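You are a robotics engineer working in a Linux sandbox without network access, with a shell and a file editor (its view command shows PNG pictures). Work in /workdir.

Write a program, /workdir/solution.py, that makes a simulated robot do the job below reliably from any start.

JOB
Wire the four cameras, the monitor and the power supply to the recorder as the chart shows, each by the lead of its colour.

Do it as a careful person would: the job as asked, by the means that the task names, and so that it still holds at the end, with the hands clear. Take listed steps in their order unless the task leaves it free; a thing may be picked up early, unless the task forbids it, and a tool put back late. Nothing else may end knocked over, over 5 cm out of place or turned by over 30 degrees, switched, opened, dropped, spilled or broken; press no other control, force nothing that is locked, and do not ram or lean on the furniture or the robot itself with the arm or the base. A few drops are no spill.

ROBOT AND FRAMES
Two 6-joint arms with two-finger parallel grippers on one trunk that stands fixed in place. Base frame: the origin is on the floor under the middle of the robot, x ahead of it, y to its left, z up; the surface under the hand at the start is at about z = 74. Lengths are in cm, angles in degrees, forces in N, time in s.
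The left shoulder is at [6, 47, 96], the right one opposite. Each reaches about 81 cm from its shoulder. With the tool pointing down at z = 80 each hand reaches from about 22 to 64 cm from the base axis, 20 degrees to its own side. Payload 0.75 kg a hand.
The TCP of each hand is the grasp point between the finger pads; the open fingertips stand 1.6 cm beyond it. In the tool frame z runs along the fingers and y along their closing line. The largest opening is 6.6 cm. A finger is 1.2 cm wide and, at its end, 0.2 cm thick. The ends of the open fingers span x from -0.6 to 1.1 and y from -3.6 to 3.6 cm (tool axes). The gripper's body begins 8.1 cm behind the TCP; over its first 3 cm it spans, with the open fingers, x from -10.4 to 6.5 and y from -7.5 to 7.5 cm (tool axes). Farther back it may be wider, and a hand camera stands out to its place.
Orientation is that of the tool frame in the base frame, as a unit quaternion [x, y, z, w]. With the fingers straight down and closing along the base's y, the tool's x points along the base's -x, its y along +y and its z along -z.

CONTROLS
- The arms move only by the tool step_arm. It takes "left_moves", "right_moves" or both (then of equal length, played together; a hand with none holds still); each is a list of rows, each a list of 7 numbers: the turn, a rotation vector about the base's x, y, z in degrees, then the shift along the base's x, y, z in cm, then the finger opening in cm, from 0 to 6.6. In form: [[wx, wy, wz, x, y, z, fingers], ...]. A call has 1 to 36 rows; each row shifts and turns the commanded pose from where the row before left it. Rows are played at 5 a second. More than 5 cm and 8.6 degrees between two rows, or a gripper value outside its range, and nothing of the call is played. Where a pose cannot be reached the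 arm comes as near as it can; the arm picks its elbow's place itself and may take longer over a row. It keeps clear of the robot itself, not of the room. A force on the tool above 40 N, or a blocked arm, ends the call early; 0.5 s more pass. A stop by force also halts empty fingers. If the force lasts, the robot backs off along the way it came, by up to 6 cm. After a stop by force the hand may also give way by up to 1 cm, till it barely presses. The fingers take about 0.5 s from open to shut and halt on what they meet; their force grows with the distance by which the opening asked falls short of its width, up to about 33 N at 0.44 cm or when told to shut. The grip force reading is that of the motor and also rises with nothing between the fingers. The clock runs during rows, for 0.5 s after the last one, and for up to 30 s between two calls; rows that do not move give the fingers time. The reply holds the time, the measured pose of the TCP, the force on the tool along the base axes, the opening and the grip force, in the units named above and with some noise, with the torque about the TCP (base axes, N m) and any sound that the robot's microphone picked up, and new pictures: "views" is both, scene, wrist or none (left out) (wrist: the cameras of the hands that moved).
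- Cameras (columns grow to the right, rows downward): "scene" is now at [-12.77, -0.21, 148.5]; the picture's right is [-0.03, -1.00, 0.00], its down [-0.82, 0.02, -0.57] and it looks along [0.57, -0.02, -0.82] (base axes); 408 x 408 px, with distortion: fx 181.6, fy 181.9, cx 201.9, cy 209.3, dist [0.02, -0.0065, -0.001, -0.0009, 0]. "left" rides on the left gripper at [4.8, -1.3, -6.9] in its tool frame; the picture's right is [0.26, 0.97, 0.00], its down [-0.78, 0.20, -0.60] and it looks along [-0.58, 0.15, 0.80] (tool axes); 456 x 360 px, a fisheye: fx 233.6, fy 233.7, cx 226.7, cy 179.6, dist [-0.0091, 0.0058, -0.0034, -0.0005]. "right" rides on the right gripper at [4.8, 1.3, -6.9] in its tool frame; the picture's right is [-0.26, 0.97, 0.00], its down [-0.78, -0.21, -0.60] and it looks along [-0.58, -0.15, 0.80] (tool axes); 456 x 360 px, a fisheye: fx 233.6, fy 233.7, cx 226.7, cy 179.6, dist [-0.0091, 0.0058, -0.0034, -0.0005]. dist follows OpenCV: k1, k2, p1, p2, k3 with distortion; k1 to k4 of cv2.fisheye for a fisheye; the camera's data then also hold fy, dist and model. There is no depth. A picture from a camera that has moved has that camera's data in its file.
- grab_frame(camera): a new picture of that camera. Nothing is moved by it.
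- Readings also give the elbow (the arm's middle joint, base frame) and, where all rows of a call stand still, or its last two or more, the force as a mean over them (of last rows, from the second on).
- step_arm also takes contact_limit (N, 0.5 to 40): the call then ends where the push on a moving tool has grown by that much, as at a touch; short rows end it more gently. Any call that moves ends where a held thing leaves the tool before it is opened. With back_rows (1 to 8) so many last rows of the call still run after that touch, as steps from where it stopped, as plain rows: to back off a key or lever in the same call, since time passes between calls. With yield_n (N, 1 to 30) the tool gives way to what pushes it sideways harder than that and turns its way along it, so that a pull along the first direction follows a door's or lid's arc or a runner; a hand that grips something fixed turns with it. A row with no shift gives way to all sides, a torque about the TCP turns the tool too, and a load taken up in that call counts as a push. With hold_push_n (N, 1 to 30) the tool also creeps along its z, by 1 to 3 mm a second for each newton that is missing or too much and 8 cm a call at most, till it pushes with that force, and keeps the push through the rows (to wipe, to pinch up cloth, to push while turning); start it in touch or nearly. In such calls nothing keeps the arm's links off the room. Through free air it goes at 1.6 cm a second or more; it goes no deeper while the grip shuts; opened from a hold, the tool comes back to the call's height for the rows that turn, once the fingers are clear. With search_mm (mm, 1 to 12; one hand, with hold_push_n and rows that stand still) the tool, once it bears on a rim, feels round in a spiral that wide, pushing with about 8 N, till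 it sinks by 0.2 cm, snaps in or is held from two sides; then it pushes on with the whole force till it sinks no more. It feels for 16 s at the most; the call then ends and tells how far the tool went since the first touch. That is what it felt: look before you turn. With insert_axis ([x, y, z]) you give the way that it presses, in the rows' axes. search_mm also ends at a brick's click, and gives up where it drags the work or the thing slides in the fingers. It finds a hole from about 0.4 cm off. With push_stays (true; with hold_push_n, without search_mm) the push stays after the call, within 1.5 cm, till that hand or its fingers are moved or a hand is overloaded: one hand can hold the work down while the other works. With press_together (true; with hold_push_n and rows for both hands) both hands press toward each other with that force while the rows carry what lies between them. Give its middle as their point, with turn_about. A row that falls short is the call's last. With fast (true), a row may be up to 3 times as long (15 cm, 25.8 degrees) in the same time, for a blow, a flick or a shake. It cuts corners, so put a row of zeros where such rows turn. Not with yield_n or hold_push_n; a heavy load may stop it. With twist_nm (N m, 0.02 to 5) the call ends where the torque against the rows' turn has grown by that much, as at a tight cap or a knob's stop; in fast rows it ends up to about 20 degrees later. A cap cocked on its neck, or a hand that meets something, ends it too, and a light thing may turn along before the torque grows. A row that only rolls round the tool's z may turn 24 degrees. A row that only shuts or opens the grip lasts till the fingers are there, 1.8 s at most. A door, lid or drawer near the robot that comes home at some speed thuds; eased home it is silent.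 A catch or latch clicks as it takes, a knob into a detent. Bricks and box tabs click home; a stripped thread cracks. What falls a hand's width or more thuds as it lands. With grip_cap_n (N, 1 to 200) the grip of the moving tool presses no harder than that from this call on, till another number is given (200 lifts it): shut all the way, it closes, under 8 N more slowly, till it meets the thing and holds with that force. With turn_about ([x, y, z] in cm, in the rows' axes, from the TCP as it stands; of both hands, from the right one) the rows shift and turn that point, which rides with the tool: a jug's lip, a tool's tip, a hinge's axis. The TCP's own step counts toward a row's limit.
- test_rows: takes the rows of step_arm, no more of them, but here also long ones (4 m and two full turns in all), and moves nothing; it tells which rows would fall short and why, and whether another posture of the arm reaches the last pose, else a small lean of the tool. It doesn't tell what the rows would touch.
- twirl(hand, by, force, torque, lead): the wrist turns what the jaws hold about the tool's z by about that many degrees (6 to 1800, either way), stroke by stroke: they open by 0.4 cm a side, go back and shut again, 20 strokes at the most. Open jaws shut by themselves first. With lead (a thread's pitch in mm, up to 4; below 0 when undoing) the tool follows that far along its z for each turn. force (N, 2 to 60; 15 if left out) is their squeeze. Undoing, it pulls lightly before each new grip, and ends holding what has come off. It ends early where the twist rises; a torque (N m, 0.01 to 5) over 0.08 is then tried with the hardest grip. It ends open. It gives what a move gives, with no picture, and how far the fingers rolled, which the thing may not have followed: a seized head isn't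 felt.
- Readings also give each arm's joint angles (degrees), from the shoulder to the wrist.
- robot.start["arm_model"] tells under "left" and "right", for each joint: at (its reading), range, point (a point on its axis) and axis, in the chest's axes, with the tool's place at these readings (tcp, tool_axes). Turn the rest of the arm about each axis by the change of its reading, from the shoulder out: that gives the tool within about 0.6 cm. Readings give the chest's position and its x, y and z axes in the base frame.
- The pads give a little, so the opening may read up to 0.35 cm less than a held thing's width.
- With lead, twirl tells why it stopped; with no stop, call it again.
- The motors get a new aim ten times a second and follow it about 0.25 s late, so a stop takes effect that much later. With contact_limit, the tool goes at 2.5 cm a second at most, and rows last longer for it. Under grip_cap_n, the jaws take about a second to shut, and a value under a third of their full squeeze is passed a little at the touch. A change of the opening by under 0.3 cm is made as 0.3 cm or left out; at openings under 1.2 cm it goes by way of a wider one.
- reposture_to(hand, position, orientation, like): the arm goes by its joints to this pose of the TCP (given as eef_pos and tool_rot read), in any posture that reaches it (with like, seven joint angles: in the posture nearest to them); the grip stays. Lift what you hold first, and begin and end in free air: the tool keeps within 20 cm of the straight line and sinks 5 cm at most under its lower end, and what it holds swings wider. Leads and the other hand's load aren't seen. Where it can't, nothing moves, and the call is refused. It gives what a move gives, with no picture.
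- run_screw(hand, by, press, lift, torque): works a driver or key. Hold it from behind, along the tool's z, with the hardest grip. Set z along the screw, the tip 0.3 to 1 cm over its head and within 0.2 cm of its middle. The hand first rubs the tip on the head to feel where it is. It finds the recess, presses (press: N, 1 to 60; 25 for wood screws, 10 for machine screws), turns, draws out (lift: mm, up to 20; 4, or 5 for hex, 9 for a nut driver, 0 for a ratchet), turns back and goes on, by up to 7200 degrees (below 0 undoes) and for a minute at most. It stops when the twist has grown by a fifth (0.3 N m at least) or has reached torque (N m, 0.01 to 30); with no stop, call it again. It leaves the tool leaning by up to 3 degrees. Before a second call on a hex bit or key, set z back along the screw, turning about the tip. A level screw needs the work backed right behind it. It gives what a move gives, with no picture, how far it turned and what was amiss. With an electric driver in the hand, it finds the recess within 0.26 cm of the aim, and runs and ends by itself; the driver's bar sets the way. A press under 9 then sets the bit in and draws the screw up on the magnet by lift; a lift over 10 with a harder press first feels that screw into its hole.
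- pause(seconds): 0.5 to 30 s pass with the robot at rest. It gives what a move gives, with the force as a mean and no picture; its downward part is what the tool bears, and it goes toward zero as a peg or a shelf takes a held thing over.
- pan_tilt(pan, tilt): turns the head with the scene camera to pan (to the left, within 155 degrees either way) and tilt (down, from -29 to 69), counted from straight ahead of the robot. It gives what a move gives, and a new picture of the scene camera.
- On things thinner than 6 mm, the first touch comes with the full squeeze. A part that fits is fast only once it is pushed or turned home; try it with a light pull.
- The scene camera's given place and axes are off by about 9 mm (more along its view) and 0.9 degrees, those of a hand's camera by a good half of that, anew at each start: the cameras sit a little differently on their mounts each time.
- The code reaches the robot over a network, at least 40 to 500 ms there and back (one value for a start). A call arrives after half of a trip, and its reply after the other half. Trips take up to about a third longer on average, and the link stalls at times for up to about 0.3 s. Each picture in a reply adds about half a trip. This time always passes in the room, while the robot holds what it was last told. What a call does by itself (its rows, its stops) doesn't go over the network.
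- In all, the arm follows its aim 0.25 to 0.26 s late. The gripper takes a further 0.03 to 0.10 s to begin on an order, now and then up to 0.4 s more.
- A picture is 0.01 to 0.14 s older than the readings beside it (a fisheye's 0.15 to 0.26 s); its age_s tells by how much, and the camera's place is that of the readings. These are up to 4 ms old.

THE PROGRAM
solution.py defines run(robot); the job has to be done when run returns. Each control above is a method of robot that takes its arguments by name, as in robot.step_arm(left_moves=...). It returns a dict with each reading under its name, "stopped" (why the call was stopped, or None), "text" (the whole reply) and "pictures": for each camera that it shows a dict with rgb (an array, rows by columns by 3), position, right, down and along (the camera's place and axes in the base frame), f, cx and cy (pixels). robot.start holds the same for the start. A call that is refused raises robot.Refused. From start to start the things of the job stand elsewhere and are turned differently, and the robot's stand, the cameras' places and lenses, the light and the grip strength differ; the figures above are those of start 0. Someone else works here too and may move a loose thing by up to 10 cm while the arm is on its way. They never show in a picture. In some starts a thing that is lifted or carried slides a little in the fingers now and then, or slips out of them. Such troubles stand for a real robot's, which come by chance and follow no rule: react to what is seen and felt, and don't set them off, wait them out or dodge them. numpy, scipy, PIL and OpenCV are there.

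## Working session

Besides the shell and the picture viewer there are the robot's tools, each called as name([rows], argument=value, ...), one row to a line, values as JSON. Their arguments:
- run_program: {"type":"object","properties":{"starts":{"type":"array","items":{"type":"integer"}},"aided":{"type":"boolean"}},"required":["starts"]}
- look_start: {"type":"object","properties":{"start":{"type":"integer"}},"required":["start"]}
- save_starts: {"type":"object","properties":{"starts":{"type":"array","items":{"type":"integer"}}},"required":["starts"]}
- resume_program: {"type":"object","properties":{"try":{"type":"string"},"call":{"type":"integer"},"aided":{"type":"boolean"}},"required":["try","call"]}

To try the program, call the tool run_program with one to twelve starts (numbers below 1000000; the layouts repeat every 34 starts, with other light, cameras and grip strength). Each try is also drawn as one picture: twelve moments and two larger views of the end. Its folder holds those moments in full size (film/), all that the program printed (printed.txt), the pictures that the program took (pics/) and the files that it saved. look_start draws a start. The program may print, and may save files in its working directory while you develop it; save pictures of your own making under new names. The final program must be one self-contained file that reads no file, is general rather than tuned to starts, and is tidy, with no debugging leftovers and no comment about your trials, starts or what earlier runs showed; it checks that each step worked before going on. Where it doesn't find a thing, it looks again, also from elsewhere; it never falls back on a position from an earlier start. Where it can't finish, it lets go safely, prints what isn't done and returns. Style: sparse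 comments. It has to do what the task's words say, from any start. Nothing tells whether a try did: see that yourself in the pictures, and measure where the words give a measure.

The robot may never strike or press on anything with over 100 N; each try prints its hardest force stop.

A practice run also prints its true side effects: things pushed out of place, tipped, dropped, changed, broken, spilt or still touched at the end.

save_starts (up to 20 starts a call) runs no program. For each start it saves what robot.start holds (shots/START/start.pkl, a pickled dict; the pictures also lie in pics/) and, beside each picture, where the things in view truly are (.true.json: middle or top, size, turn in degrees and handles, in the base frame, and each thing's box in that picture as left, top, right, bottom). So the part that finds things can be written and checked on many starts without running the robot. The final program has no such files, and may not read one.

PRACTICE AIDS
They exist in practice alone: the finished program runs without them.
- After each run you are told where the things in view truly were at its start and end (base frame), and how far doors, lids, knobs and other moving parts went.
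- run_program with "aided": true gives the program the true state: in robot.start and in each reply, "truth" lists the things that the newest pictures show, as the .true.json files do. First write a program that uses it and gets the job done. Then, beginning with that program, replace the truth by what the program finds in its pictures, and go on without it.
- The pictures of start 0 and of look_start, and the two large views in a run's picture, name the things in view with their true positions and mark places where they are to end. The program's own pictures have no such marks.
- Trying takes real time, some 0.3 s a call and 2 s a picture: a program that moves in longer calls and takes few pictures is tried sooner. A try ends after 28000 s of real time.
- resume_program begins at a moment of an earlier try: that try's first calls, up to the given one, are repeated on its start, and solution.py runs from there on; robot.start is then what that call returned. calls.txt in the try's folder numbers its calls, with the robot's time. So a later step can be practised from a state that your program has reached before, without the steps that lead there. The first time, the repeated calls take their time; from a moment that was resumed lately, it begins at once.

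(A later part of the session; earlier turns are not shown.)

```bash
cd /workdir && cat src/4_plug.py src/2_model.py tools/dbg.py
```

```text
# ---------------------------------------------------------------- plugs
# A plug's frame lies in the middle of its boot, x towards the tip, y across its broad side.

class Shape:
    def __init__(self, boot, tip, neck):
        self.boot, self.tip, self.neck = np.array(boot, float), np.array(tip, float), np.array(neck, float)
        self.reach = boot[0] / 2 + tip[0]
        self.parts = [(np.zeros(3), self.boot / 2), (np.array([(boot[0] + tip[0]) / 2, 0, 0]), self.tip / 2)]
        self.cord = (np.array([-boot[0] / 2 - 2, 0, 0]), np.array([2, neck[1] / 2, neck[1] / 2]))

    def edges(self, eye):
        """The edges seen from eye. In place of a colour mix: 1 for the boot's outline, 0 for its creases, -1 for the tip."""
        rows = []
        for part, (centre, half) in enumerate(self.parts):
            for axis, si, sj in itertools.product(range(3), (-1, 1), (-1, 1)):
                u, a, b = np.eye(3)[axis], np.eye(3)[(axis + 1) % 3] * si, np.eye(3)[(axis + 2) % 3] * sj
                mid = centre + (a + b) * half
                sight = (eye - mid) / norm(eye - mid)
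                low, high = sorted((sight @ a, sight @ b))
                if high < 0 or (low > 0 and (part or low < .15)) or (part and mid[0] < centre[0]):
                    continue
                role = -1 if part else int(low <= 0)
                normal = a + b if role else a - b
                count = int(np.clip(half[axis] * 8, 3, 9))
                rows.append(edge(mid - u * half, mid + u * half, normal, count, .14 / half[axis] / 2 + .05, (role, 0, 0)))
        E = np.vstack(rows)
        hidden = pierces(E[:, :3], eye, *self.cord) | ((E[:, 9] < 0) & pierces(E[:, :3], eye, np.zeros(3), self.boot / 2 + .03))
        return E[~hidden & ~((E[:, 9] > 0) & pierces(E[:, :3], eye, *self.parts[1]))]


def pierces(P, eye, centre, half):
    """Whether the lines from the points P to eye pass through the box."""
    d = eye - P + 1e-9
    t = np.sort(np.stack([(centre - half - P) / d, (centre + half - P) / d]), axis=0)
    return t[1].min(1) > np.maximum(t[0].max(1), 0)


SHAPES = {'network': Shape((2.68, 1.29, 1.07), (1.22, 1.18, .77), (1, .8)),
          'video': Shape((2.7, 1.91, 1.06), (.87, 1.38, .42), (1, .8)),
          'power': Shape((2.68, 1.06, 1.06), (.95, .42, .42), (1, .8))}


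def colour_steps(view, E, uv, t, n, reach):
    s = np.arange(-reach - 1.5, reach + 1.51, .5)
    p = profiles(view.rgb, uv, t, n, s)
    rise = norm(p[:, 3:] + p[:, 2:-1] - p[:, 1:-2] - p[:, :-3], axis=2)
    shift, found = peaks(rise / (p.mean((1, 2))[:, None] + 20) / .14, s[:-3] + .75, reach)
    return shift, found & (sample(view.clear, uv) > .5)


KINDS = {'green': 'network', 'red': 'network', 'blue': 'network', 'yellow': 'network', 'white': 'video', 'black': 'power'}
HUES = {'green': (-1, .05), 'red': (.87, -.48), 'blue': (-.45, .89), 'yellow': (.08, -1)}
CELL = .15
GRID = np.stack(np.meshgrid(np.arange(TABLE_FRONT - 2, .5, CELL), np.arange(-TABLE_SIDE - 2, TABLE_SIDE + 2, CELL), [.8],
                            indexing='ij'), -1)[:, :, 0]


def on_table(P, margin):
    return (P[..., 0] > TABLE_FRONT + margin) & (P[..., 0] < -margin) & (abs(P[..., 1]) < TABLE_SIDE - margin)


def along_sight(view, P, z):
    """The points at height z that the view shows in the same place as P."""
    sight = view.T[:3, 3] - P
    return P + sight * (z - P[..., 2:]) / sight[..., 2:]


def table_colour(view):
    uv = view.project(GRID[::3, ::3][on_table(GRID[::3, ::3], 1)])
    uv = uv[sample(view.clear, uv) > .9]
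    return np.median(sample(view.rgb, uv), 0) if len(uv) > 300 else None


def tints(view, table):
    """For each lead's colour, how much each pixel looks like it."""
    a = np.log((cv2.GaussianBlur(view.rgb, (0, 0), .7) + 8) / (table + 8))
    u, w, light = a[..., 0] - a[..., 1], a[..., 2] - (a[..., 0] + a[..., 1]) / 2, a.mean(2)
    size = np.hypot(u, w) + 1e-6
    maps = {c: ramp(size, .18, .36) * ramp((u * hue[0] + w * hue[1]) / size, .86, .95) for c, hue in HUES.items()}
    plain = (view.clear * (size < .07) * (light > -1)).astype(np.float32)
    light = light - cv2.blur(light * plain, (61, 61)) / (cv2.blur(plain, (61, 61)) + .01)
    maps['white'] = ramp(w + .4 * np.minimum(light, .25), .08, .16) * ramp(size, .36, .26) * ramp(light, -.15, 0)
    maps['black'] = ramp(light, -.45, -.7) * ramp(size, .45, .3)
    return {c: m.astype(np.float32) for c, m in maps.items()}


def plan_view(view):
    """The table from above in each lead's colour, and the cells that the view shows."""
    uv, sight = view.project(GRID), view.T[:3, 3] - GRID
    seen = (sight[..., 2] > .5 * norm(sight, axis=2)) & (sample(view.clear, uv) > .9) & on_table(along_sight(view, GRID, 0), .25)
    return {colour: sample(tint, uv) * seen for colour, tint in view.tints.items()}, seen


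def plan_values(plan, P):
    return sample(plan, ((P[..., :2] - GRID[0, 0, :2]) / CELL)[..., ::-1])


def best_strips(plan, cells, judge, least, spacing, count):
    """Poses of the strips that judge rates best, in order. It is given the plan's mean along (from x, to x, at y)."""
    yaws = np.arange(-180, 180, 10)
    along = np.c_[np.cos(np.radians(yaws)), np.sin(np.radians(yaws))]
    soft, found = cv2.GaussianBlur(plan, (0, 0), .8), []

    def mean(x0, x1, y):
        steps = np.linspace(x0, x1, 6)[:, None, None] * along + y * along[:, ::-1] * (-1, 1)
        return sample(soft, (cells[:, None, None] + steps / CELL)[..., ::-1]).mean(1)

    if len(cells):
        scores = judge(mean)
        score = scores.max(1)
        while len(found) < count and score.max() > least:
            k = score.argmax()
            found.append(facing(GRID[tuple(cells[k])], yaws[scores[k].argmax()]))
            score[norm(cells - cells[k], axis=1) * CELL < spacing] = 0
    return found


def boot_candidates(plan, colour):
    flank = SHAPES[KINDS[colour]].boot[1] / 2 + .55

    def judge(mean):
        body = np.minimum(mean(-1.1, 1.1, .4), mean(-1.1, 1.1, -.4))
        return body * (.75 + .25 * mean(-2.9, -1.6, 0)) - (mean(-1.1, 1.1, flank) + mean(-1.1, 1.1, -flank)) / 4 - mean(1.7, 3, 0) / 2

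    return best_strips(plan, np.argwhere(cv2.blur(plan, (7, 7)) > .5), judge, .42, 3, 4)


def cord_points(plan, spacing=2.):
    judge = lambda mean: mean(-1.2, 1.2, 0) - mean(-1, 1, .65) - mean(-1, 1, -.65) - (mean(-1, 1, .25) - mean(-1, 1, -.25)) ** 2
    return best_strips(plan, np.argwhere(plan > .6), judge, .6, spacing, 40)


def patches(shape, E, eye, colour):
    """Points that should show the lead's colour, and points round the boot that should not."""
    half, inner = shape.boot / 2, [[(x - shape.boot[0] / 2, 0, 0) for x in (-.5, -.8, -1.1, -1.4)]]
    for axis, side in itertools.product(range(3), (-1, 1)):
        P = np.insert(np.array(list(itertools.product((-.7, -.25, .25, .7), repeat=2))), axis, side, 1) * half
        sight = (eye - P.mean(0)) / norm(eye - P.mean(0))
        if side * sight[axis] > .25 and (axis or side < 0) and (colour != 'white' or (axis, side) == (2, 1)):
            inner.append(P)
    rim = E[E[:, 9] > 0]
    out = np.cross(rim[:, 3:6], eye - rim[:, :3])
    out *= (np.sign((out * rim[:, 6:9]).sum(1)) / norm(out, axis=1))[:, None]
    outer = rim[:, :3] + .28 * out
    return np.vstack(inner), outer[~pierces(outer, outer + 1.5 * (outer - eye), *shape.cord) & ~pierces(outer, eye, *shape.cord)]


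class Sighting:
    """A plug fitted to one view, starting from guess; sd bounds the shift and turn in the plug's own axes."""

    def __init__(self, view, colour, guess, sd, count=1500):
        shape, tint = SHAPES[KINDS[colour]], view.tints[colour]
        prior = np.diag(np.array(sd, float) ** 2)
        place = lambda x: guess @ nudged(np.eye(4), x)
        to_camera = lambda x: inv(view.T) @ place(x)
        eye = lambda x: inv(to_camera(x))[:3, 3]
        x = np.zeros(6)
        E = shape.edges(eye(x))
        inner, outer = patches(shape, E, eye(x), colour)
        n = traces(view, carried(to_camera(x), E))[2]
        weights = np.vstack([np.c_[n[:, 0] ** 2, 2 * n[:, 0] * n[:, 1], n[:, 1] ** 2, np.zeros((len(n), 3))],
                             np.tile(np.eye(6)[3], (len(inner), 1)), np.tile(np.eye(6)[4], (len(outer), 1))])

        def features(blur):
            G, soft = gradients(view, blur), cv2.GaussianBlur(tint, (0, 0), blur)
            gx, gy = G[..., :3], G[..., 3:]
            soft = np.where(view.clear > .5, soft, .5)
            return np.dstack([(gx * gx).mean(2), (gx * gy).mean(2), (gy * gy).mean(2), soft, 1 - soft, soft])

        if count:
            x = search(view, np.vstack([E[:, :3], inner, outer]), weights, features, to_camera, prior, count, 1.5)
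        E = shape.edges(eye(x))
        x, self.cov, self.agree, shown = refine(view, E, to_camera, x, prior, colour_steps, (2, 1.5, 1.5))
        self.T, self.edges, self.surprise = place(x), E, float(x @ inv(prior) @ x)
        looks = []
        for P in patches(shape, E, eye(x), colour):
            uv = view.pixels(mapped(to_camera(x), P))
            clear = sample(view.clear, uv)
            looks.append(float((sample(tint, uv) * clear).sum() / (clear.sum() + 1e-6)))
        self.filled, self.spilt = looks
        self.shown = float(shown.mean())
        self.match = float((self.agree & shown).sum() / max(shown.sum(), 10))
        self.score = (self.match + self.filled - self.spilt) / 2 - self.surprise / 200
        self.plausible = self.match > .55 and self.filled > .4 and self.shown > .4


def best_sighting(view, colour, guesses, sd):
    """The best fit to the view. The first guess is the likeliest; the others are tried only where it fits badly."""
    first = Sighting(view, colour, guesses[0], sd)
    if first.match > .82 and first.score > .7 or len(guesses) == 1:
        return first
    other = max((Sighting(view, colour, guess, sd, 800) for guess in guesses[1:]), key=lambda seen: seen.score)
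    return other if other.score > first.score + .05 else first


def gripped_sighting(view, colour, P, trust):
    """Fits a plug between the fingers, where it can only have slid and pivoted from P. Also gives how well its outline shows."""
    shape, G = SHAPES[KINDS[colour]], gradients(view, 1)
    slips = np.array([(x, 0, z) for x in np.arange(-1.2, 1.21, .08) for z in np.arange(-.72, .73, .08)])
    found = []
    for rise in range(-36, 37, 3):
        T = P @ facing(rise=rise)
        to_camera = inv(view.T) @ T
        E = shape.edges(inv(to_camera)[:3, 3])
        E = E[E[:, 9] >= 0]
        uv, _, n = traces(view, carried(to_camera, E))
        weights = np.minimum(norm(view.pixels(mapped(to_camera, E[:, :3] + .2 * E[:, 3:6])) - uv, axis=1) / 4, 1) * (1 + abs(E[:, 4]))
        U = view.project(mapped(T, E[:, :3]) + (slips @ P[:3, :3].T)[:, None])
        steps = [sample(G[..., :3].copy(), U + k * n) * n[:, :1] + sample(G[..., 3:].copy(), U + k * n) * n[:, 1:] for k in (-.8, .8)]
        strength = np.minimum(np.max([(step ** 2).mean(2) for step in steps], 0), .6)
        shows = ((strength - .2) * (sample(view.clear, U) > .9)) @ weights
        score = shows - .6 * trust * np.log1p((slips ** 2).sum(1) / .2 ** 2 + (rise / 4) ** 2)
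        k = score.argmax()
        found.append((score[k], shows[k], shifted(T, P[:3, :3] @ slips[k])))
    _, shows, T = max(found, key=lambda f: f[0])
    return Sighting(view, colour, T, np.array([.2, .07, .2, 2, 5, 1.5]) / trust, 0 if colour == 'black' else 1000), shows


def loose_sighting(view, colour, G, sd=(.5, .5, .3, 10, 6, 8)):
    """Fits a plug near G that may be rolled, held up by other leads, or point the other way."""
    yaw, rise, _ = angles(G)
    rolls = (0, 30, -30) if colour == 'black' else (0, 35, -35, 70, -70)
    others = [facing(along_sight(view, G[:3, 3], z), yaw, rise, roll) for z in (.6, 1.6, 2.8) for roll in rolls]
    about = [facing(G[:3, 3], yaw + 180, -rise, roll) for roll in rolls[:3]]
    return best_sighting(view, colour, [G] + others + about, sd)


def loose_plugs(view, colour, plan):
    """Sightings of the plugs of that colour that the view shows on the table."""
    guesses = [pose(along_sight(view, G[:3, 3], .6), G[:3, :3]) for G in boot_candidates(plan, colour)]
    return [seen for seen in (loose_sighting(view, colour, G) for G in guesses) if seen.score > .62 and seen.shown > .6]


# ---------------------------------------------------------------- shapes of the things

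PORT_Z = 3.6
HOLES = {'network': (1.33, .94), 'video': (1.54, .59), 'power': (.62, .62)}
PORTS = {'monitor': ('video', 32.5), 'CAM A': ('network', 24.), 'CAM B': ('network', 16.5), 'VIDEO': ('video', 9.4),
         'CH 1': ('network', 5.4), 'CH 2': ('network', 1.8), 'CH 3': ('network', -1.8), 'CH 4': ('network', -5.4),
         '48 V': ('power', -9.4), 'CAM C': ('network', -16.5), 'CAM D': ('network', -24.), 'supply': ('power', -32.5)}
TABLE_FRONT, TABLE_SIDE, DEVICE_TOP = -27.9, 38.8, 6.27
CHART = facing((32.3, -.8, 15.82), rise=-20)
SWATCH_MIX = ((.33, .33, .33), (-.6, 0, 1.2), (.8, .6, -.8), (-.8, .7, .7), (1.1, -.8, .3))


def bench_edges():
    rows = []
    for kind, y in PORTS.values():
        if kind == 'power':
            a = np.arange(10) * np.pi / 5
            n = np.c_[0 * a, np.cos(a), np.sin(a)]
            rows.append(np.c_[(0, y, PORT_Z) + HOLES[kind][0] / 2 * n, np.cross((1, 0, 0), n), n, np.tile(GREY, (10, 1))])
        else:
            rows.append(outline(y, PORT_Z, *HOLES[kind], 1, 4, 3 if kind == 'network' else 2))
    rows += [outline(0, 3.515, 23.05, 5.06, -1, 24, 6), outline(32.5, 3.515, 6.41, 5.06, -1, 8, 6)]
    for y, w, count in ((0, 23, 24), (32.3, 6.6, 8), (-32.3, 6.6, 8)):
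        rows.append(edge((0, y - w / 2, 0), (0, y + w / 2, 0), (0, 0, -1), count))
    for y in (24, 16.5, -16.5, -24):
        rows.append(edge((0, y - 3, DEVICE_TOP), (0, y + 3, DEVICE_TOP), (0, 0, 1), 7))
    for i, mix in enumerate(SWATCH_MIX):
        rows.append(carried(CHART, outline(0, 3.6 * i, 16.32, 2.42, 1, 6, 2, mix)))
    for s in (-1, 1):
        rows.append(edge((TABLE_FRONT, s * TABLE_SIDE, 0), (0, s * TABLE_SIDE, 0), (0, -s, 0), 16))
    rows.append(edge((TABLE_FRONT, -TABLE_SIDE, 0), (TABLE_FRONT, TABLE_SIDE, 0), (1, 0, 0), 36))
    rows.append(edge((16.7, -11, 6.2), (16.7, 11, 6.2), (1, 0, 0), 12))
    return np.vstack(rows)


def finger_edges(width):
    a, b = (.88, -.02, 1.53), (-.09, -.02, 1.53)
    E = np.vstack([edge(b, (-1.73, .43, -3.06), (-1, -1, 0), 24, .035), edge(a, b, (0, 0, 1), 5, .2),
                   edge((.88, .2, 1.53), (1.61, 1.67, -2), (0, 1, 0), 20, .05)])
    E[:, 1] += width / 2
    return np.vstack([E, carried(np.diag([1., -1, 1, 1]), E)])


def solid(corners, count=6):
    """Points on all lines between the corners of a convex body."""
    corners = np.array(corners, float)
    s = np.linspace(0, 1, count)[:, None]
    return np.unique(np.vstack([a + s * (b - a) for a, b in itertools.combinations(corners, 2)]).round(3), axis=0)


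BENCH = bench_edges()
# Convex pieces of the finger on the tool's +y side, measured from its pad.
FINGER = [solid([(.88, 0, 1.53), (-.09, 0, 1.53), (.88, .22, 1.53), (-.09, .22, 1.53),
                 (2, .55, -3.9), (-2.06, .52, -4), (2, 2.5, -3.9), (-2.06, 2.5, -4)]),
          solid([(x, y, z) for x in (-2.3, 2.1) for y in (.55, 3.7) for z in (-3.6, -6.5)])]
# The whole hand, roughly: a finger's two outer edges, the rails with the camera, and the box round the body.
WEDGE = np.vstack([np.linspace(tip, root, 24) for tip, root in
                   (((.88, .25, 1.53), (2.9, 4.25, -8.1)), ((-.09, .25, 1.53), (-3.5, 4.25, -8.1)))])
RAILS = np.vstack([solid(list(itertools.product(*spans)), 5) for spans in
                   (((-3, 3), (-7.5, 7.5), (-8.1, -11.1)), ((3, 6.5), (-3.5, 3.5), (-7, -11.1)))])
BODY = solid(list(itertools.product((-10.4, 6.5), (-7.5, 7.5), (-8.1, -11.1))), 4)


def finger_points(opening):
    P = WEDGE + (0, opening / 2, 0)
    return np.vstack([P, P * (1, -1, 1)])


import pickle, time, traceback, zlib
np.set_printoptions(precision=2, suppress=True, linewidth=190)
LOG = []; CALLS = []; TXT = []; SPY = None
def say(*a): TXT.append('%3d %4.0f ' % (SPY.n, SPY.t) + ' '.join(str(x) for x in a))
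class Spy:
    def __init__(s, robot): s.r = robot; s.start = robot.start; s.Refused = robot.Refused; s.n = 0; s.t = 0; s.last = robot.start; s.truth = robot.start.get('truth'); CALLS.append(('start', {}, robot.start))
    def __getattr__(s, name):
        def call(**kw):
            rep = getattr(s.r, name)(**kw); s.n += 1; s.last = rep; s.t = rep.get('t', s.t)
            CALLS.append((name, kw, {k: v for k, v in rep.items() if k != 'pictures'}))
            t = [l for l in rep['text'].split('\n') if l.startswith(('heard', 'the right tool', 'the left tool'))]
            if rep.get('stopped') or t: say('   .', ' | '.join(t), (rep.get('stopped') or '')[:110])
            if rep.get('truth'): s.truth = rep['truth']
            return rep
        return call
def f6(T): return np.r_[T[:3, 3], angles(T)]
def fmt(x):
    if isinstance(x, np.ndarray) and x.shape == (4, 4): return '[%.2f %.2f %.2f | %.0f %.0f %.0f]' % tuple(f6(x))
    if isinstance(x, Grasp): return '<%s p%d l%d f%d s%.1f o%.1f>' % (x.arm.name, x.pitch, x.lean, x.flip, x.slide, x.opening)
    if isinstance(x, set) or callable(x): return ''
    if isinstance(x, Held): return 'held %.2f' % x.width
    if isinstance(x, (tuple, list)): return '(' + ' '.join(map(fmt, x)) + ')'
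    if isinstance(x, np.ndarray) and x.size > 8: return '..'
    if isinstance(x, float): return '%.2f' % x
    if isinstance(x, Arm): return x.name
    return str(x)
def trace(cls, name, after=None):
    f = getattr(cls, name)
    def g(s, *a, **k):
        try: r = f(s, *a, **k)
        except Trouble as e:
            if not getattr(e, 'said', 0): say('!!', name, fmt(a), e); e.said = 1
            raise
        say(name, fmt(a), '->', after(s, r, *a) if after else fmt(r)); return r
    setattr(cls, name, g)
_look = Arm.look
def look(s, view=None):
    v = _look(s, view); d = {k: x for k, x in v.__dict__.items() if k != 'tints'}; d['rgb'] = d['rgb'].astype(np.uint8); d['clear'] = d['clear'].astype(np.uint8); d['table'] = s.table
    v.no = len(LOG); LOG.append(dict(view=d, n=SPY.n, hand=s.name, fits=[], q=s.q, read=s.read, width=s.width, mount=s.mount, truth=SPY.truth, bench=s.rig.calibration.parts('left')[0]))
    say('  view', v.no, s.name, fmt(s.tool @ DOWN), 'edges', v.edges, 'bias', s.bias); return v
Arm.look = look
_best = best_sighting
def note_fit(view, colour, guess, sd, s, more=''):
    LOG[view.no]['fits'].append((colour, guess, sd, s.T, s.score))
    tr = ''
    c = [t for t in (SPY.truth or []) if colour in t['name'] and 'plug' in t['name']]
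    if c:
        B = inv(LOG[-1]['bench']); t = min(c, key=lambda t: norm(mapped(B, t['centre']) - s.T[:3, 3])); tr = 'true %s %d %d' % (mapped(B, t['centre']).round(1), wrap(t['yaw'] + 90), t['tilt'] - 90)
    say('    fit v%d' % view.no, colour, fmt(s.T), 'score %.2f (m %.2f f %.2f s %.2f sh %.2f sur %.0f)' % (s.score, s.match, s.filled, s.spilt, s.shown, s.surprise), more, tr)
def best_sighting(view, colour, guesses, sd):
    s = _best(view, colour, guesses, sd); note_fit(view, colour, guesses[0], sd, s); return s
for _n in ('find', 'pick', 'lay', 'plug_in', 'shift', 'inspect', 'next_lead'): trace(Job, _n)
trace(Job, 'take', lambda s, r, g, *a: '%s width %.2f tool %s' % (fmt(r), g.arm.width, fmt(g.arm.tool @ inv(g.tool(r)) @ levelled(r))))
for _n in ('direct', 'cord_hold'): trace(Planner, _n)
trace(Held, 'fit_for', lambda s, r, *a: '%s tip %s rel %s' % (r, mapped(inv(s.H), (.4, 0, 1.53)), angles(inv(s.H) @ DOWN).round()))
TIME_LIMIT = 1500
trace(Job, 'survey', lambda s, r, *a: '')
_gs = gripped_sighting
def gripped_sighting(view, colour, P, trust):
    s, shows = _gs(view, colour, P, trust); note_fit(view, colour, P, 'held', s, 'shows %.1f' % shows); return s, shows
WAY = []; _steer = Held.steer
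def steer(s, route):
    try: return _steer(s, route)
    finally: y = min((p[1] for p in PORTS.values()), key=lambda y: abs(y - s.tip[1])); WAY.append('%.2f %.2f %.2f' % tuple(s.tip - (0, y, PORT_Z)) + (' <%.0f %.0f %.0f>' % tuple(angles(s.pose)) if abs(angles(s.pose)).max() > 1.5 else '') + ('!' if SPY.last['stopped'] else ''))
Held.steer = steer
def way(s, r, *a):
    t = '%s %s' % (r, ' | '.join(WAY)); WAY.clear(); return t
for _n in ('enter', 'push_home'): trace(Held, _n, way)
CKS = []; _advance = Job.advance
def advance(s, colour, port, misses):
    say('== advance', colour, port, misses); return _advance(s, colour, port, misses)
Job.advance = advance
_print = print
def print(*a): say('PRINT', *a)
_job = Job.__init__
def jobinit(s, *a, **k):
    global JOB; JOB = s; _job(s, *a, **k)
Job.__init__ = jobinit
_run = run
def run(robot):
    global SPY; SPY = Spy(robot); t0 = time.process_time()
    try: _run(SPY)
    except Exception: say(traceback.format_exc()); _print(traceback.format_exc()[-400:])
    finally:
        _print('seated', len(JOB.seated), 'missing', sorted(set(PORTS) - set(JOB.seated)), 'troubles', sum('!!' in l for l in TXT), 'shifts', sum(' shift (' in l for l in TXT), 'cpu %.0f' % (time.process_time() - t0))
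        pickle.dump(LOG, open('log.pkl', 'wb')); pickle.dump(CALLS, open('calls.pkl', 'wb')); open('trace.txt', 'w').write('\n'.join(TXT) + '\n')
```

run_program(starts=[0,3,4,6,7,10,13,20,21,24,27,31], aided=true)

```text
start 0: the program ran to its end; ended at 1582 s after 803 calls; force stops 11, the hardest at 66 N; side effects: none; picture: runs/037_start0/film.png
truly, at the start (base frame, cm): green network lead middle [26.2, -1.2, 74.3]; green network plug middle [25.8, 21.1, 74.6], turned 1.0 degrees; green network plug middle [26.5, -23.4, 74.6], turned -179.0 degrees; white video lead middle [30.1, -0.5, 74.3]; white video plug middle [30.1, 21.6, 74.6], turned 0.0 degrees; white video plug middle [30.1, -22.6, 74.6], turned 180.0 degrees; red network lead middle [42.4, 1.0, 74.4]; red network plug middle [37.2, 22.6, 74.6], turned 12.0 degrees; red network plug middle [48.6, -20.3, 74.7], turned -161.0 degrees; blue network lead middle [42.8, -18.9, 74.5]; blue network plug middle [36.1, 2.3, 74.6], turned 19.0 degrees; blue network plug middle [48.2, -40.5, 74.6], turned -169.0 degrees; black power lead middle [42.4, -11.6, 74.5]; black power plug middle [48.6, 9.4, 74.7], turned -23.0 degrees; black power plug middle [40.6, -33.3, 74.6], turned -179.0 degrees; yellow network lead middle [46.5, -5.8, 74.3]
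truly, at the end (base frame, cm): green network lead middle [37.1, 5.0, 75.9]; green network plug middle [48.7, 10.0, 77.8], turned -91.0 degrees; green network plug middle [48.7, -1.1, 77.8], turned -90.0 degrees; white video lead middle [38.3, 14.7, 75.7]; white video plug middle [48.5, 26.0, 77.7], turned -89.0 degrees; white video plug middle [48.5, 3.0, 77.7], turned -92.0 degrees; red network lead middle [38.1, -2.8, 75.0]; red network plug middle [41.3, 19.2, 74.7], turned -51.0 degrees; red network plug middle [32.8, -23.8, 74.9], turned 149.0 degrees; blue network lead middle [38.2, -19.6, 77.0]; blue network plug middle [48.7, -30.5, 77.8], turned 90.0 degrees; black power lead middle [38.7, -26.1, 75.9]; black power plug middle [48.5, -39.0, 77.7], turned -91.0 degrees; yellow network lead middle [38.4, -13.7, 75.7]; speed dome box middle [38.3, 57.3, 72.0], turned -93.0 degrees
seated 10 missing ['CAM A', 'CH 2'] troubles 15 shifts 18 cpu 255

start 3: the program ran to its end; ended at 855 s after 443 calls; force stops 11, the hardest at 53 N; side effects: none; picture: runs/037_start3/film.png
truly, at the start (base frame, cm): green network lead middle [25.1, 1.9, 74.3]; green network plug middle [24.7, 24.2, 74.6], turned 1.0 degrees; green network plug middle [25.4, -20.3, 74.6], turned -179.0 degrees; white video lead middle [30.8, 10.8, 74.4]; white video plug middle [32.9, 32.7, 74.6], turned -9.0 degrees; white video plug middle [31.1, -11.1, 74.7], turned -172.0 degrees; red network lead middle [31.1, 2.1, 74.3]; red network plug middle [34.5, 24.0, 74.6], turned -13.0 degrees; red network plug middle [29.2, -20.1, 74.6], turned 176.0 degrees; blue network lead middle [35.6, -0.6, 74.4]; blue network plug middle [39.2, 21.3, 74.6], turned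 -8.0 degrees; blue network plug middle [32.0, -22.5, 74.6], turned 173.0 degrees; black power lead middle [37.6, -5.3, 74.3]; black power plug middle [34.5, 16.4, 74.6], turned 11.0 degrees; black power plug middle [40.0, -27.3, 74.6], turned -173.0 degrees; yellow network lead middle [43.1, 11.8, 74.3]
truly, at the end (base frame, cm): green network lead middle [37.2, 15.3, 75.9]; green network plug middle [48.7, 20.0, 77.8], turned -91.0 degrees; green network plug middle [48.6, 8.9, 77.8], turned -90.0 degrees; white video lead middle [38.6, 24.4, 75.9]; white video plug middle [48.5, 36.0, 77.7], turned -92.0 degrees; white video plug middle [48.5, 12.9, 77.7], turned -91.0 degrees; red network lead middle [39.0, 16.7, 75.7]; red network plug middle [48.7, 27.5, 77.8], turned -91.0 degrees; red network plug middle [48.7, 5.3, 77.8], turned -90.0 degrees; blue network lead middle [38.1, -9.8, 76.2]; blue network plug middle [48.7, 1.6, 77.8], turned -89.0 degrees; blue network plug middle [48.7, -20.5, 77.8], turned -89.0 degrees; black power lead middle [38.0, -17.9, 76.2]; black power plug middle [48.4, -6.0, 77.7], turned -88.0 degrees; black power plug middle [48.5, -29.0, 77.7], turned -90.0 degrees; yellow network lead middle [37.2, -6.9, 75.7]
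seated 12 missing [] troubles 4 shifts 3 cpu 63

start 4: the program ran to its end; ended at 859 s after 466 calls; force stops 4, the hardest at 40 N; side effects: none; picture: runs/037_start4/film.png
truly, at the start (base frame, cm): green network lead middle [25.6, -9.2, 74.3]; green network plug middle [25.8, 13.1, 74.6], turned 0.0 degrees; green network plug middle [25.5, -31.4, 74.6], turned -179.0 degrees; white video lead middle [31.0, 2.6, 74.6]; white video plug middle [30.4, 24.5, 74.6], turned 7.0 degrees; white video plug middle [29.9, -19.3, 74.7], turned 180.0 degrees; red network lead middle [30.6, -4.5, 74.5]; red network plug middle [33.4, 17.5, 74.8], turned 86.0 degrees; red network plug middle [26.6, -26.4, 74.7], turned 78.0 degrees; blue network lead middle [36.0, -15.9, 74.3]; blue network plug middle [35.5, 6.3, 74.6], turned 1.0 degrees; blue network plug middle [36.6, -38.2, 74.6], turned -179.0 degrees; black power lead middle [45.6, -13.6, 74.3]; black power plug middle [45.2, 8.4, 74.6], turned 1.0 degrees; black power plug middle [46.1, -35.7, 74.6], turned -179.0 degrees; yellow network lead middle [40.1, 0.2, 74.3]
truly, at the end (base frame, cm): green network lead middle [37.2, 5.3, 76.0]; green network plug middle [48.7, 10.1, 77.8], turned -92.0 degrees; green network plug middle [48.7, -1.1, 77.8], turned -90.0 degrees; white video lead middle [38.9, 14.7, 76.2]; white video plug middle [48.5, 26.1, 77.8], turned -93.0 degrees; white video plug middle [48.5, 2.9, 77.8], turned -91.0 degrees; red network lead middle [40.4, 7.6, 76.2]; red network plug middle [48.7, 17.5, 77.8], turned -91.0 degrees; red network plug middle [48.7, -4.7, 77.8], turned -89.0 degrees; blue network lead middle [38.2, -20.2, 75.9]; blue network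 plug middle [48.7, -30.5, 77.8], turned -90.0 degrees; black power lead middle [38.1, -27.8, 76.0]; black power plug middle [48.4, -39.0, 77.7], turned -91.0 degrees; yellow network lead middle [37.1, -17.0, 75.9]; speed dome box middle [38.3, 57.3, 72.0], turned -93.0 degrees
seated 12 missing [] troubles 2 shifts 3 cpu 84

start 6: the program ran to its end; ended at 1602 s after 882 calls; force stops 15, the hardest at 52 N; side effects: none; picture: runs/037_start6/film.png
truly, at the start (base frame, cm): green network lead middle [22.0, -4.8, 74.3]; green network plug middle [19.7, 17.3, 74.6], turned 6.0 degrees; green network plug middle [24.4, -26.9, 74.6], turned -174.0 degrees; white video lead middle [25.1, 4.5, 74.3]; white video plug middle [25.1, 26.5, 74.6], turned 0.0 degrees; white video plug middle [25.1, -17.6, 74.6], turned 180.0 degrees; red network lead middle [28.8, -1.2, 74.3]; red network plug middle [28.9, 21.1, 74.6], turned 0.0 degrees; red network plug middle [28.6, -23.4, 74.6], turned 180.0 degrees; blue network lead middle [36.7, -7.3, 74.3]; blue network plug middle [30.9, 14.2, 74.6], turned 11.0 degrees; blue network plug middle [42.7, -28.7, 74.6], turned -167.0 degrees; black power lead middle [34.5, -12.7, 74.4]; black power plug middle [34.7, 9.3, 74.7], turned -5.0 degrees; black power plug middle [37.0, -34.5, 74.6], turned -172.0 degrees; yellow network lead middle [35.8, 5.8, 74.5]
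truly, at the end (base frame, cm): green network lead middle [32.2, 10.2, 75.9]; green network plug middle [43.7, 15.0, 77.8], turned -92.0 degrees; green network plug middle [43.7, 3.8, 77.8], turned -88.0 degrees; white video lead middle [34.7, 18.0, 75.3]; white video plug middle [43.5, 31.0, 77.7], turned -91.0 degrees; white video plug middle [42.7, 0.1, 74.6], turned -124.0 degrees; red network lead middle [37.6, 11.4, 77.2]; red network plug middle [43.7, 22.4, 77.8], turned -89.0 degrees; red network plug middle [43.7, 0.3, 77.8], turned -89.0 degrees; blue network lead middle [34.3, -17.0, 75.9]; blue network plug middle [43.7, -3.4, 77.8], turned -88.0 degrees; blue network plug middle [43.7, -25.6, 77.8], turned -88.0 degrees; black power lead middle [33.6, -22.2, 76.6]; black power plug middle [43.5, -10.9, 77.9], turned -90.0 degrees; black power plug middle [43.5, -34.0, 77.8], turned -33.0 degrees; yellow network lead middle [36.8, -14.3, 76.6]
seated 11 missing ['VIDEO'] troubles 10 shifts 12 cpu 166

start 7: the program ran to its end; ended at 940 s after 540 calls; force stops 19, the hardest at 50 N; side effects: none; picture: runs/037_start7/film.png
truly, at the start (base frame, cm): green network lead middle [20.3, 1.4, 74.3]; green network plug middle [20.8, 23.7, 74.6], turned -1.0 degrees; green network plug middle [19.8, -20.8, 74.6], turned 179.0 degrees; white video lead middle [25.7, 8.5, 74.3]; white video plug middle [25.7, 30.5, 74.6], turned 0.0 degrees; white video plug middle [25.5, -13.6, 74.6], turned 180.0 degrees; red network lead middle [39.4, 9.9, 74.3]; red network plug middle [35.7, 31.9, 74.6], turned 10.0 degrees; red network plug middle [43.1, -12.0, 74.6], turned -170.0 degrees; blue network lead middle [29.3, 1.1, 74.3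]; blue network plug middle [28.1, 23.3, 74.6], turned 3.0 degrees; blue network plug middle [30.5, -21.1, 74.6], turned -177.0 degrees; black power lead middle [39.2, -9.2, 74.4]; black power plug middle [32.8, 11.8, 74.7], turned 24.0 degrees; black power plug middle [43.7, -30.8, 74.6], turned -169.0 degrees; yellow network lead middle [36.8, 0.7, 74.3]
truly, at the end (base frame, cm): green network lead middle [32.2, 10.3, 76.0]; green network plug middle [43.7, 15.0, 77.8], turned -92.0 degrees; green network plug middle [43.7, 3.8, 77.8], turned -89.0 degrees; white video lead middle [33.2, 19.8, 76.0]; white video plug middle [43.5, 31.0, 77.7], turned -89.0 degrees; white video plug middle [43.5, 8.0, 77.8], turned -93.0 degrees; red network lead middle [40.3, 5.3, 77.4]; red network plug middle [43.7, 22.4, 77.7], turned -88.0 degrees; red network plug middle [43.7, 0.2, 77.7], turned -88.0 degrees; blue network lead middle [33.1, -14.7, 76.3]; blue network plug middle [43.7, -3.3, 77.9], turned -91.0 degrees; blue network plug middle [43.7, -25.5, 77.8], turned -91.0 degrees; black power lead middle [32.9, -22.8, 76.2]; black power plug middle [43.4, -11.0, 77.7], turned -89.0 degrees; black power plug middle [43.5, -34.0, 77.7], turned -91.0 degrees; yellow network lead middle [32.1, -11.7, 75.8]
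seated 12 missing [] troubles 3 shifts 6 cpu 103

start 10: the program ran to its end; ended at 909 s after 494 calls; force stops 5, the hardest at 51 N; side effects: none; picture: runs/037_start10/film.png
truly, at the start (base frame, cm): green network lead middle [25.2, 3.2, 74.3]; green network plug middle [25.9, 25.4, 74.6], turned -2.0 degrees; green network plug middle [24.5, -19.0, 74.6], turned 178.0 degrees; white video lead middle [30.5, 4.3, 74.4]; white video plug middle [30.1, 26.3, 74.6], turned 0.0 degrees; white video plug middle [31.9, -17.8, 74.7], turned -175.0 degrees; red network lead middle [41.7, -10.4, 74.3]; red network plug middle [41.6, 11.9, 74.6], turned 0.0 degrees; red network plug middle [41.6, -32.6, 74.6], turned -180.0 degrees; blue network lead middle [32.3, -6.0, 74.3]; blue network plug middle [35.4, 16.1, 74.6], turned -8.0 degrees; blue network plug middle [29.2, -28.0, 74.6], turned 172.0 degrees; black power lead middle [48.3, -5.7, 74.3]; black power plug middle [47.8, 16.4, 74.6], turned 3.0 degrees; black power plug middle [48.2, -27.8, 74.6], turned -180.0 degrees; yellow network lead middle [46.6, 9.0, 74.4]
truly, at the end (base frame, cm): green network lead middle [37.2, 10.4, 75.9]; green network plug middle [48.7, 15.1, 77.8], turned -92.0 degrees; green network plug middle [48.7, 3.9, 77.8], turned -90.0 degrees; white video lead middle [38.3, 19.4, 75.8]; white video plug middle [48.5, 31.0, 77.7], turned -89.0 degrees; white video plug middle [48.5, 7.9, 77.7], turned -90.0 degrees; red network lead middle [38.4, 10.7, 75.7]; red network plug middle [48.7, 22.5, 77.8], turned -89.0 degrees; red network plug middle [48.7, 0.3, 77.8], turned -89.0 degrees; blue network lead middle [38.0, -14.5, 76.5]; blue network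 plug middle [48.7, -3.3, 77.8], turned -90.0 degrees; black power lead middle [38.1, -22.8, 75.7]; black power plug middle [48.5, -10.9, 77.7], turned -89.0 degrees; black power plug middle [48.4, -34.0, 77.7], turned -90.0 degrees; yellow network lead middle [39.4, -7.9, 76.6]; yellow network plug middle [48.7, -6.8, 77.8], turned 88.0 degrees
seated 12 missing [] troubles 5 shifts 6 cpu 98

start 13: the program ran to its end; ended at 688 s after 406 calls; force stops 11, the hardest at 46 N; side effects: none; picture: runs/037_start13/film.png
truly, at the start (base frame, cm): green network lead middle [22.5, 6.5, 74.3]; green network plug middle [21.4, 28.8, 74.6], turned 3.0 degrees; green network plug middle [23.9, -15.7, 74.6], turned -176.0 degrees; white video lead middle [26.6, 17.3, 74.4]; white video plug middle [27.4, 39.3, 74.6], turned -5.0 degrees; white video plug middle [29.5, -4.4, 74.7], turned -163.0 degrees; red network lead middle [27.3, 6.5, 74.3]; red network plug middle [27.4, 28.7, 74.6], turned 0.0 degrees; red network plug middle [27.1, -15.8, 74.6], turned 180.0 degrees; blue network lead middle [31.7, 5.7, 74.3]; blue network plug middle [32.1, 27.9, 74.6], turned -1.0 degrees; blue network plug middle [31.4, -16.6, 74.6], turned 179.0 degrees; black power lead middle [33.7, -3.7, 74.3]; black power plug middle [33.9, 18.3, 74.6], turned -1.0 degrees; black power plug middle [33.5, -25.8, 74.6], turned 179.0 degrees; yellow network lead middle [36.1, 16.0, 74.3]
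truly, at the end (base frame, cm): green network lead middle [32.2, 20.3, 76.0]; green network plug middle [43.7, 25.0, 77.8], turned -91.0 degrees; green network plug middle [43.7, 13.9, 77.8], turned -90.0 degrees; white video lead middle [33.7, 29.9, 75.9]; white video plug middle [43.4, 41.0, 77.7], turned -91.0 degrees; white video plug middle [43.5, 17.9, 77.8], turned -91.0 degrees; red network lead middle [33.2, 21.0, 75.8]; red network plug middle [43.7, 32.5, 77.8], turned -90.0 degrees; red network plug middle [43.7, 10.3, 77.8], turned -90.0 degrees; blue network lead middle [33.2, -4.7, 75.8]; blue network plug middle [43.7, 6.7, 77.8], turned -91.0 degrees; blue network plug middle [43.7, -15.5, 77.8], turned -90.0 degrees; black power lead middle [33.0, -12.9, 76.1]; black power plug middle [43.5, -1.0, 77.7], turned -88.0 degrees; yellow network lead middle [32.1, -1.7, 76.0]; yellow network plug middle [43.7, 3.1, 77.8], turned -91.0 degrees
seated 12 missing [] troubles 3 shifts 1 cpu 59

start 20: the program ran to its end; ended at 887 s after 433 calls; force stops 11, the hardest at 53 N; side effects: none; picture: runs/037_start20/film.png
truly, at the start (base frame, cm): green network lead middle [20.3, 5.9, 74.3]; green network plug middle [20.5, 28.2, 74.6], turned 0.0 degrees; green network plug middle [20.2, -16.3, 74.6], turned 180.0 degrees; white video lead middle [25.1, 4.5, 74.3]; white video plug middle [25.1, 26.6, 74.6], turned 0.0 degrees; white video plug middle [25.1, -17.6, 74.6], turned 180.0 degrees; red network lead middle [28.2, -2.6, 74.3]; red network plug middle [28.8, 19.7, 74.6], turned -2.0 degrees; red network plug middle [27.5, -24.8, 74.6], turned 178.0 degrees; blue network lead middle [33.0, -2.6, 74.3]; blue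 network plug middle [32.6, 19.7, 74.6], turned 1.0 degrees; blue network plug middle [33.5, -24.8, 74.6], turned -179.0 degrees; black power lead middle [39.5, -14.1, 74.3]; black power plug middle [41.7, 7.8, 74.6], turned -3.0 degrees; black power plug middle [37.9, -36.1, 74.6], turned 178.0 degrees; yellow network lead middle [40.4, -1.2, 74.4]
truly, at the end (base frame, cm): green network lead middle [32.2, 10.4, 75.9]; green network plug middle [43.7, 15.0, 77.8], turned -91.0 degrees; green network plug middle [43.7, 3.9, 77.8], turned -90.0 degrees; white video lead middle [33.2, 19.5, 76.0]; white video plug middle [43.5, 30.9, 77.8], turned -89.0 degrees; white video plug middle [43.5, 7.9, 77.7], turned -91.0 degrees; red network lead middle [33.3, 11.2, 75.8]; red network plug middle [43.7, 22.5, 77.8], turned -91.0 degrees; red network plug middle [43.7, 0.3, 77.8], turned -90.0 degrees; blue network lead middle [33.2, -14.9, 75.8]; blue network plug middle [43.7, -3.3, 77.8], turned -90.0 degrees; blue network plug middle [43.7, -25.5, 77.8], turned -89.0 degrees; black power lead middle [33.1, -21.5, 76.0]; black power plug middle [43.4, -10.9, 77.7], turned -90.0 degrees; black power plug middle [43.5, -34.0, 77.7], turned -91.0 degrees; yellow network lead middle [32.9, -16.1, 76.3]
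seated 12 missing [] troubles 0 shifts 3 cpu 73

start 21: the program ran to its end; ended at 811 s after 480 calls; force stops 10, the hardest at 41 N; side effects: none; picture: runs/037_start21/film.png
truly, at the start (base frame, cm): green network lead middle [26.8, -3.4, 74.3]; green network plug middle [25.6, 18.8, 74.6], turned 4.0 degrees; green network plug middle [29.6, -25.5, 74.6], turned -170.0 degrees; white video lead middle [28.5, 13.6, 74.3]; white video plug middle [26.0, 35.4, 74.6], turned 4.0 degrees; white video plug middle [33.9, -7.7, 74.6], turned -158.0 degrees; red network lead middle [36.9, -6.9, 74.3]; red network plug middle [33.9, 15.2, 74.6], turned 8.0 degrees; red network plug middle [39.9, -28.9, 74.6], turned -172.0 degrees; blue network lead middle [37.4, 7.3, 74.5]; blue network plug middle [37.3, 29.6, 74.6], turned 1.0 degrees; blue network plug middle [36.6, -14.9, 74.6], turned 176.0 degrees; black power lead middle [48.7, -9.4, 74.3]; black power plug middle [48.0, 12.6, 74.6], turned 2.0 degrees; black power plug middle [49.4, -31.5, 74.6], turned -179.0 degrees; yellow network lead middle [44.6, -6.5, 74.3]
truly, at the end (base frame, cm): green network lead middle [37.2, 15.4, 76.1]; green network plug middle [48.7, 20.0, 77.8], turned -91.0 degrees; green network plug middle [48.7, 8.9, 77.8], turned -90.0 degrees; white video lead middle [38.2, 24.6, 75.9]; white video plug middle [48.5, 35.9, 77.7], turned -88.0 degrees; white video plug middle [48.5, 12.9, 77.7], turned -91.0 degrees; red network lead middle [38.2, 16.0, 75.9]; red network plug middle [48.7, 27.5, 77.8], turned -89.0 degrees; red network plug middle [48.7, 5.3, 77.8], turned -91.0 degrees; blue network lead middle [38.0, -9.9, 76.9]; blue network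 plug middle [48.7, 1.7, 77.9], turned -91.0 degrees; blue network plug middle [48.7, -20.5, 77.8], turned -90.0 degrees; black power lead middle [38.1, -17.7, 76.5]; black power plug middle [48.5, -6.0, 77.8], turned -88.0 degrees; black power plug middle [48.5, -29.0, 77.7], turned -91.0 degrees; yellow network lead middle [37.5, -5.2, 75.8]
seated 12 missing [] troubles 2 shifts 3 cpu 72

start 24: the program ran to its end; ended at 744 s after 388 calls; force stops 4, the hardest at 42 N; side effects: none; picture: runs/037_start24/film.png
truly, at the start (base frame, cm): green network lead middle [27.4, -13.3, 74.3]; green network plug middle [25.2, 8.8, 74.6], turned 6.0 degrees; green network plug middle [29.9, -35.4, 74.6], turned -175.0 degrees; white video lead middle [29.5, 2.3, 74.4]; white video plug middle [28.6, 24.3, 74.6], turned 1.0 degrees; white video plug middle [32.6, -19.5, 74.7], turned -165.0 degrees; red network lead middle [31.9, -4.1, 74.3]; red network plug middle [32.9, 18.2, 74.6], turned -3.0 degrees; red network plug middle [30.8, -26.3, 74.6], turned 177.0 degrees; blue network lead middle [36.9, -1.8, 74.3]; blue network plug middle [36.1, 20.4, 74.6], turned 2.0 degrees; blue network plug middle [37.7, -24.1, 74.6], turned -178.0 degrees; black power lead middle [47.8, -18.5, 74.3]; black power plug middle [48.9, 3.5, 74.6], turned -3.0 degrees; black power plug middle [46.8, -40.6, 74.6], turned 177.0 degrees; yellow network lead middle [43.8, -10.2, 74.3]
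truly, at the end (base frame, cm): green network lead middle [37.2, 5.1, 75.9]; green network plug middle [48.7, 10.1, 77.8], turned -91.0 degrees; green network plug middle [48.7, -1.2, 77.8], turned -88.0 degrees; white video lead middle [38.6, 14.2, 76.0]; white video plug middle [48.5, 26.0, 77.8], turned -91.0 degrees; white video plug middle [48.5, 2.9, 77.7], turned -90.0 degrees; red network lead middle [39.0, 6.8, 75.7]; red network plug middle [48.7, 17.5, 77.8], turned -92.0 degrees; red network plug middle [48.7, -4.7, 77.8], turned -90.0 degrees; blue network lead middle [38.1, -19.7, 76.2]; blue network plug middle [48.7, -8.3, 77.8], turned -90.0 degrees; blue network plug middle [48.7, -30.5, 77.8], turned -90.0 degrees; black power lead middle [38.0, -27.7, 76.1]; black power plug middle [48.5, -39.0, 77.8], turned -91.0 degrees; yellow network lead middle [37.5, -15.4, 76.0]; yellow network plug middle [48.7, -11.9, 77.8], turned -91.0 degrees
seated 12 missing [] troubles 1 shifts 1 cpu 63

start 27: the program ran to its end; ended at 716 s after 406 calls; force stops 9, the hardest at 40 N; side effects: none; picture: runs/037_start27/film.png
truly, at the start (base frame, cm): green network lead middle [28.9, -6.6, 74.4]; green network plug middle [26.6, 15.4, 74.6], turned 5.0 degrees; green network plug middle [29.6, -28.7, 74.6], turned 177.0 degrees; white video lead middle [29.0, 5.6, 74.4]; white video plug middle [28.6, 27.6, 74.6], turned 1.0 degrees; white video plug middle [30.8, -16.3, 75.1], turned -169.0 degrees; red network lead middle [32.6, -8.6, 74.3]; red network plug middle [32.7, 13.7, 74.6], turned 0.0 degrees; red network plug middle [32.4, -30.8, 74.6], turned 180.0 degrees; blue network lead middle [37.7, -6.9, 74.3];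 blue network plug middle [37.3, 15.4, 74.6], turned 1.0 degrees; blue network plug middle [38.0, -29.1, 74.6], turned -179.0 degrees; black power lead middle [41.3, -17.0, 74.3]; black power plug middle [41.9, 5.1, 74.6], turned -1.0 degrees; black power plug middle [40.9, -39.0, 74.6], turned 179.0 degrees; yellow network lead middle [45.1, 5.5, 74.3]
truly, at the end (base frame, cm): green network lead middle [37.2, 5.2, 75.8]; green network plug middle [48.7, 10.0, 77.8], turned -91.0 degrees; green network plug middle [48.7, -1.1, 77.8], turned -89.0 degrees; white video lead middle [38.3, 14.5, 76.2]; white video plug middle [48.5, 25.9, 77.7], turned -89.0 degrees; white video plug middle [48.5, 2.9, 77.8], turned -90.0 degrees; red network lead middle [38.3, 6.1, 75.8]; red network plug middle [48.7, 17.4, 77.8], turned -89.0 degrees; red network plug middle [48.7, -4.7, 77.8], turned -89.0 degrees; blue network lead middle [38.2, -19.7, 75.8]; blue network plug middle [48.7, -8.3, 77.8], turned -90.0 degrees; blue network plug middle [48.7, -30.5, 77.8], turned -90.0 degrees; black power lead middle [38.1, -27.1, 76.0]; black power plug middle [48.5, -16.0, 77.8], turned -89.0 degrees; black power plug middle [48.5, -39.0, 77.8], turned -92.0 degrees; yellow network lead middle [38.3, -21.5, 76.4]
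seated 12 missing [] troubles 2 shifts 2 cpu 68

start 31: the program ran to its end; ended at 1581 s after 767 calls; force stops 2, the hardest at 40 N; side effects: kit lead white a on the floor; kit lead white b on the floor; picture: runs/037_start31/film.png
truly, at the start (base frame, cm): green network lead middle [26.2, 6.8, 74.3]; green network plug middle [26.8, 29.0, 74.6], turned -2.0 degrees; green network plug middle [25.8, -15.5, 74.6], turned 179.0 degrees; white video lead middle [27.2, 20.2, 74.8]; white video plug middle [32.3, 41.5, 74.6], turned -14.0 degrees; white video plug middle [20.2, 0.2, 72.3], turned 153.0 degrees; red network lead middle [33.6, 10.2, 74.3]; red network plug middle [39.2, 31.6, 74.6], turned -23.0 degrees; red network plug middle [30.2, -11.8, 74.6], turned 170.0 degrees; blue network lead middle [48.6, 5.3, 74.4]; blue network plug middle [45.8, 27.3, 74.7], turned 12.0 degrees; blue network plug middle [48.7, -16.9, 74.6], turned 175.0 degrees; black power lead middle [47.1, 15.1, 74.3]; black power plug middle [45.8, 37.1, 74.6], turned 6.0 degrees; black power plug middle [46.3, -7.0, 74.6], turned 174.0 degrees; yellow network lead middle [36.4, 25.3, 74.5]
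truly, at the end (base frame, cm): green network lead middle [37.2, 25.3, 75.9]; green network plug middle [48.7, 30.0, 77.8], turned -91.0 degrees; green network plug middle [48.7, 18.9, 77.7], turned -90.0 degrees; white video lead middle [9.1, 31.3, 6.2]; white video plug middle [19.6, 49.0, 0.6], turned 151.0 degrees; red network lead middle [38.3, 26.3, 75.8]; red network plug middle [48.7, 37.5, 77.8], turned -89.0 degrees; red network plug middle [48.7, 15.3, 77.8], turned -91.0 degrees; blue network lead middle [39.0, -0.7, 76.3]; blue network plug middle [48.6, 11.6, 77.8], turned -87.0 degrees; blue network plug middle [48.7, -10.6, 77.7], turned -88.0 degrees; black power lead middle [39.8, -4.7, 77.7]; black power plug middle [48.5, 4.2, 77.8], turned -93.0 degrees; black power plug middle [48.5, -19.0, 77.8], turned -91.0 degrees; yellow network lead middle [37.3, 2.9, 76.6]; yellow network plug middle [48.7, 8.2, 77.8], turned 88.0 degrees
seated 10 missing ['VIDEO', 'monitor'] troubles 16 shifts 16 cpu 225
```

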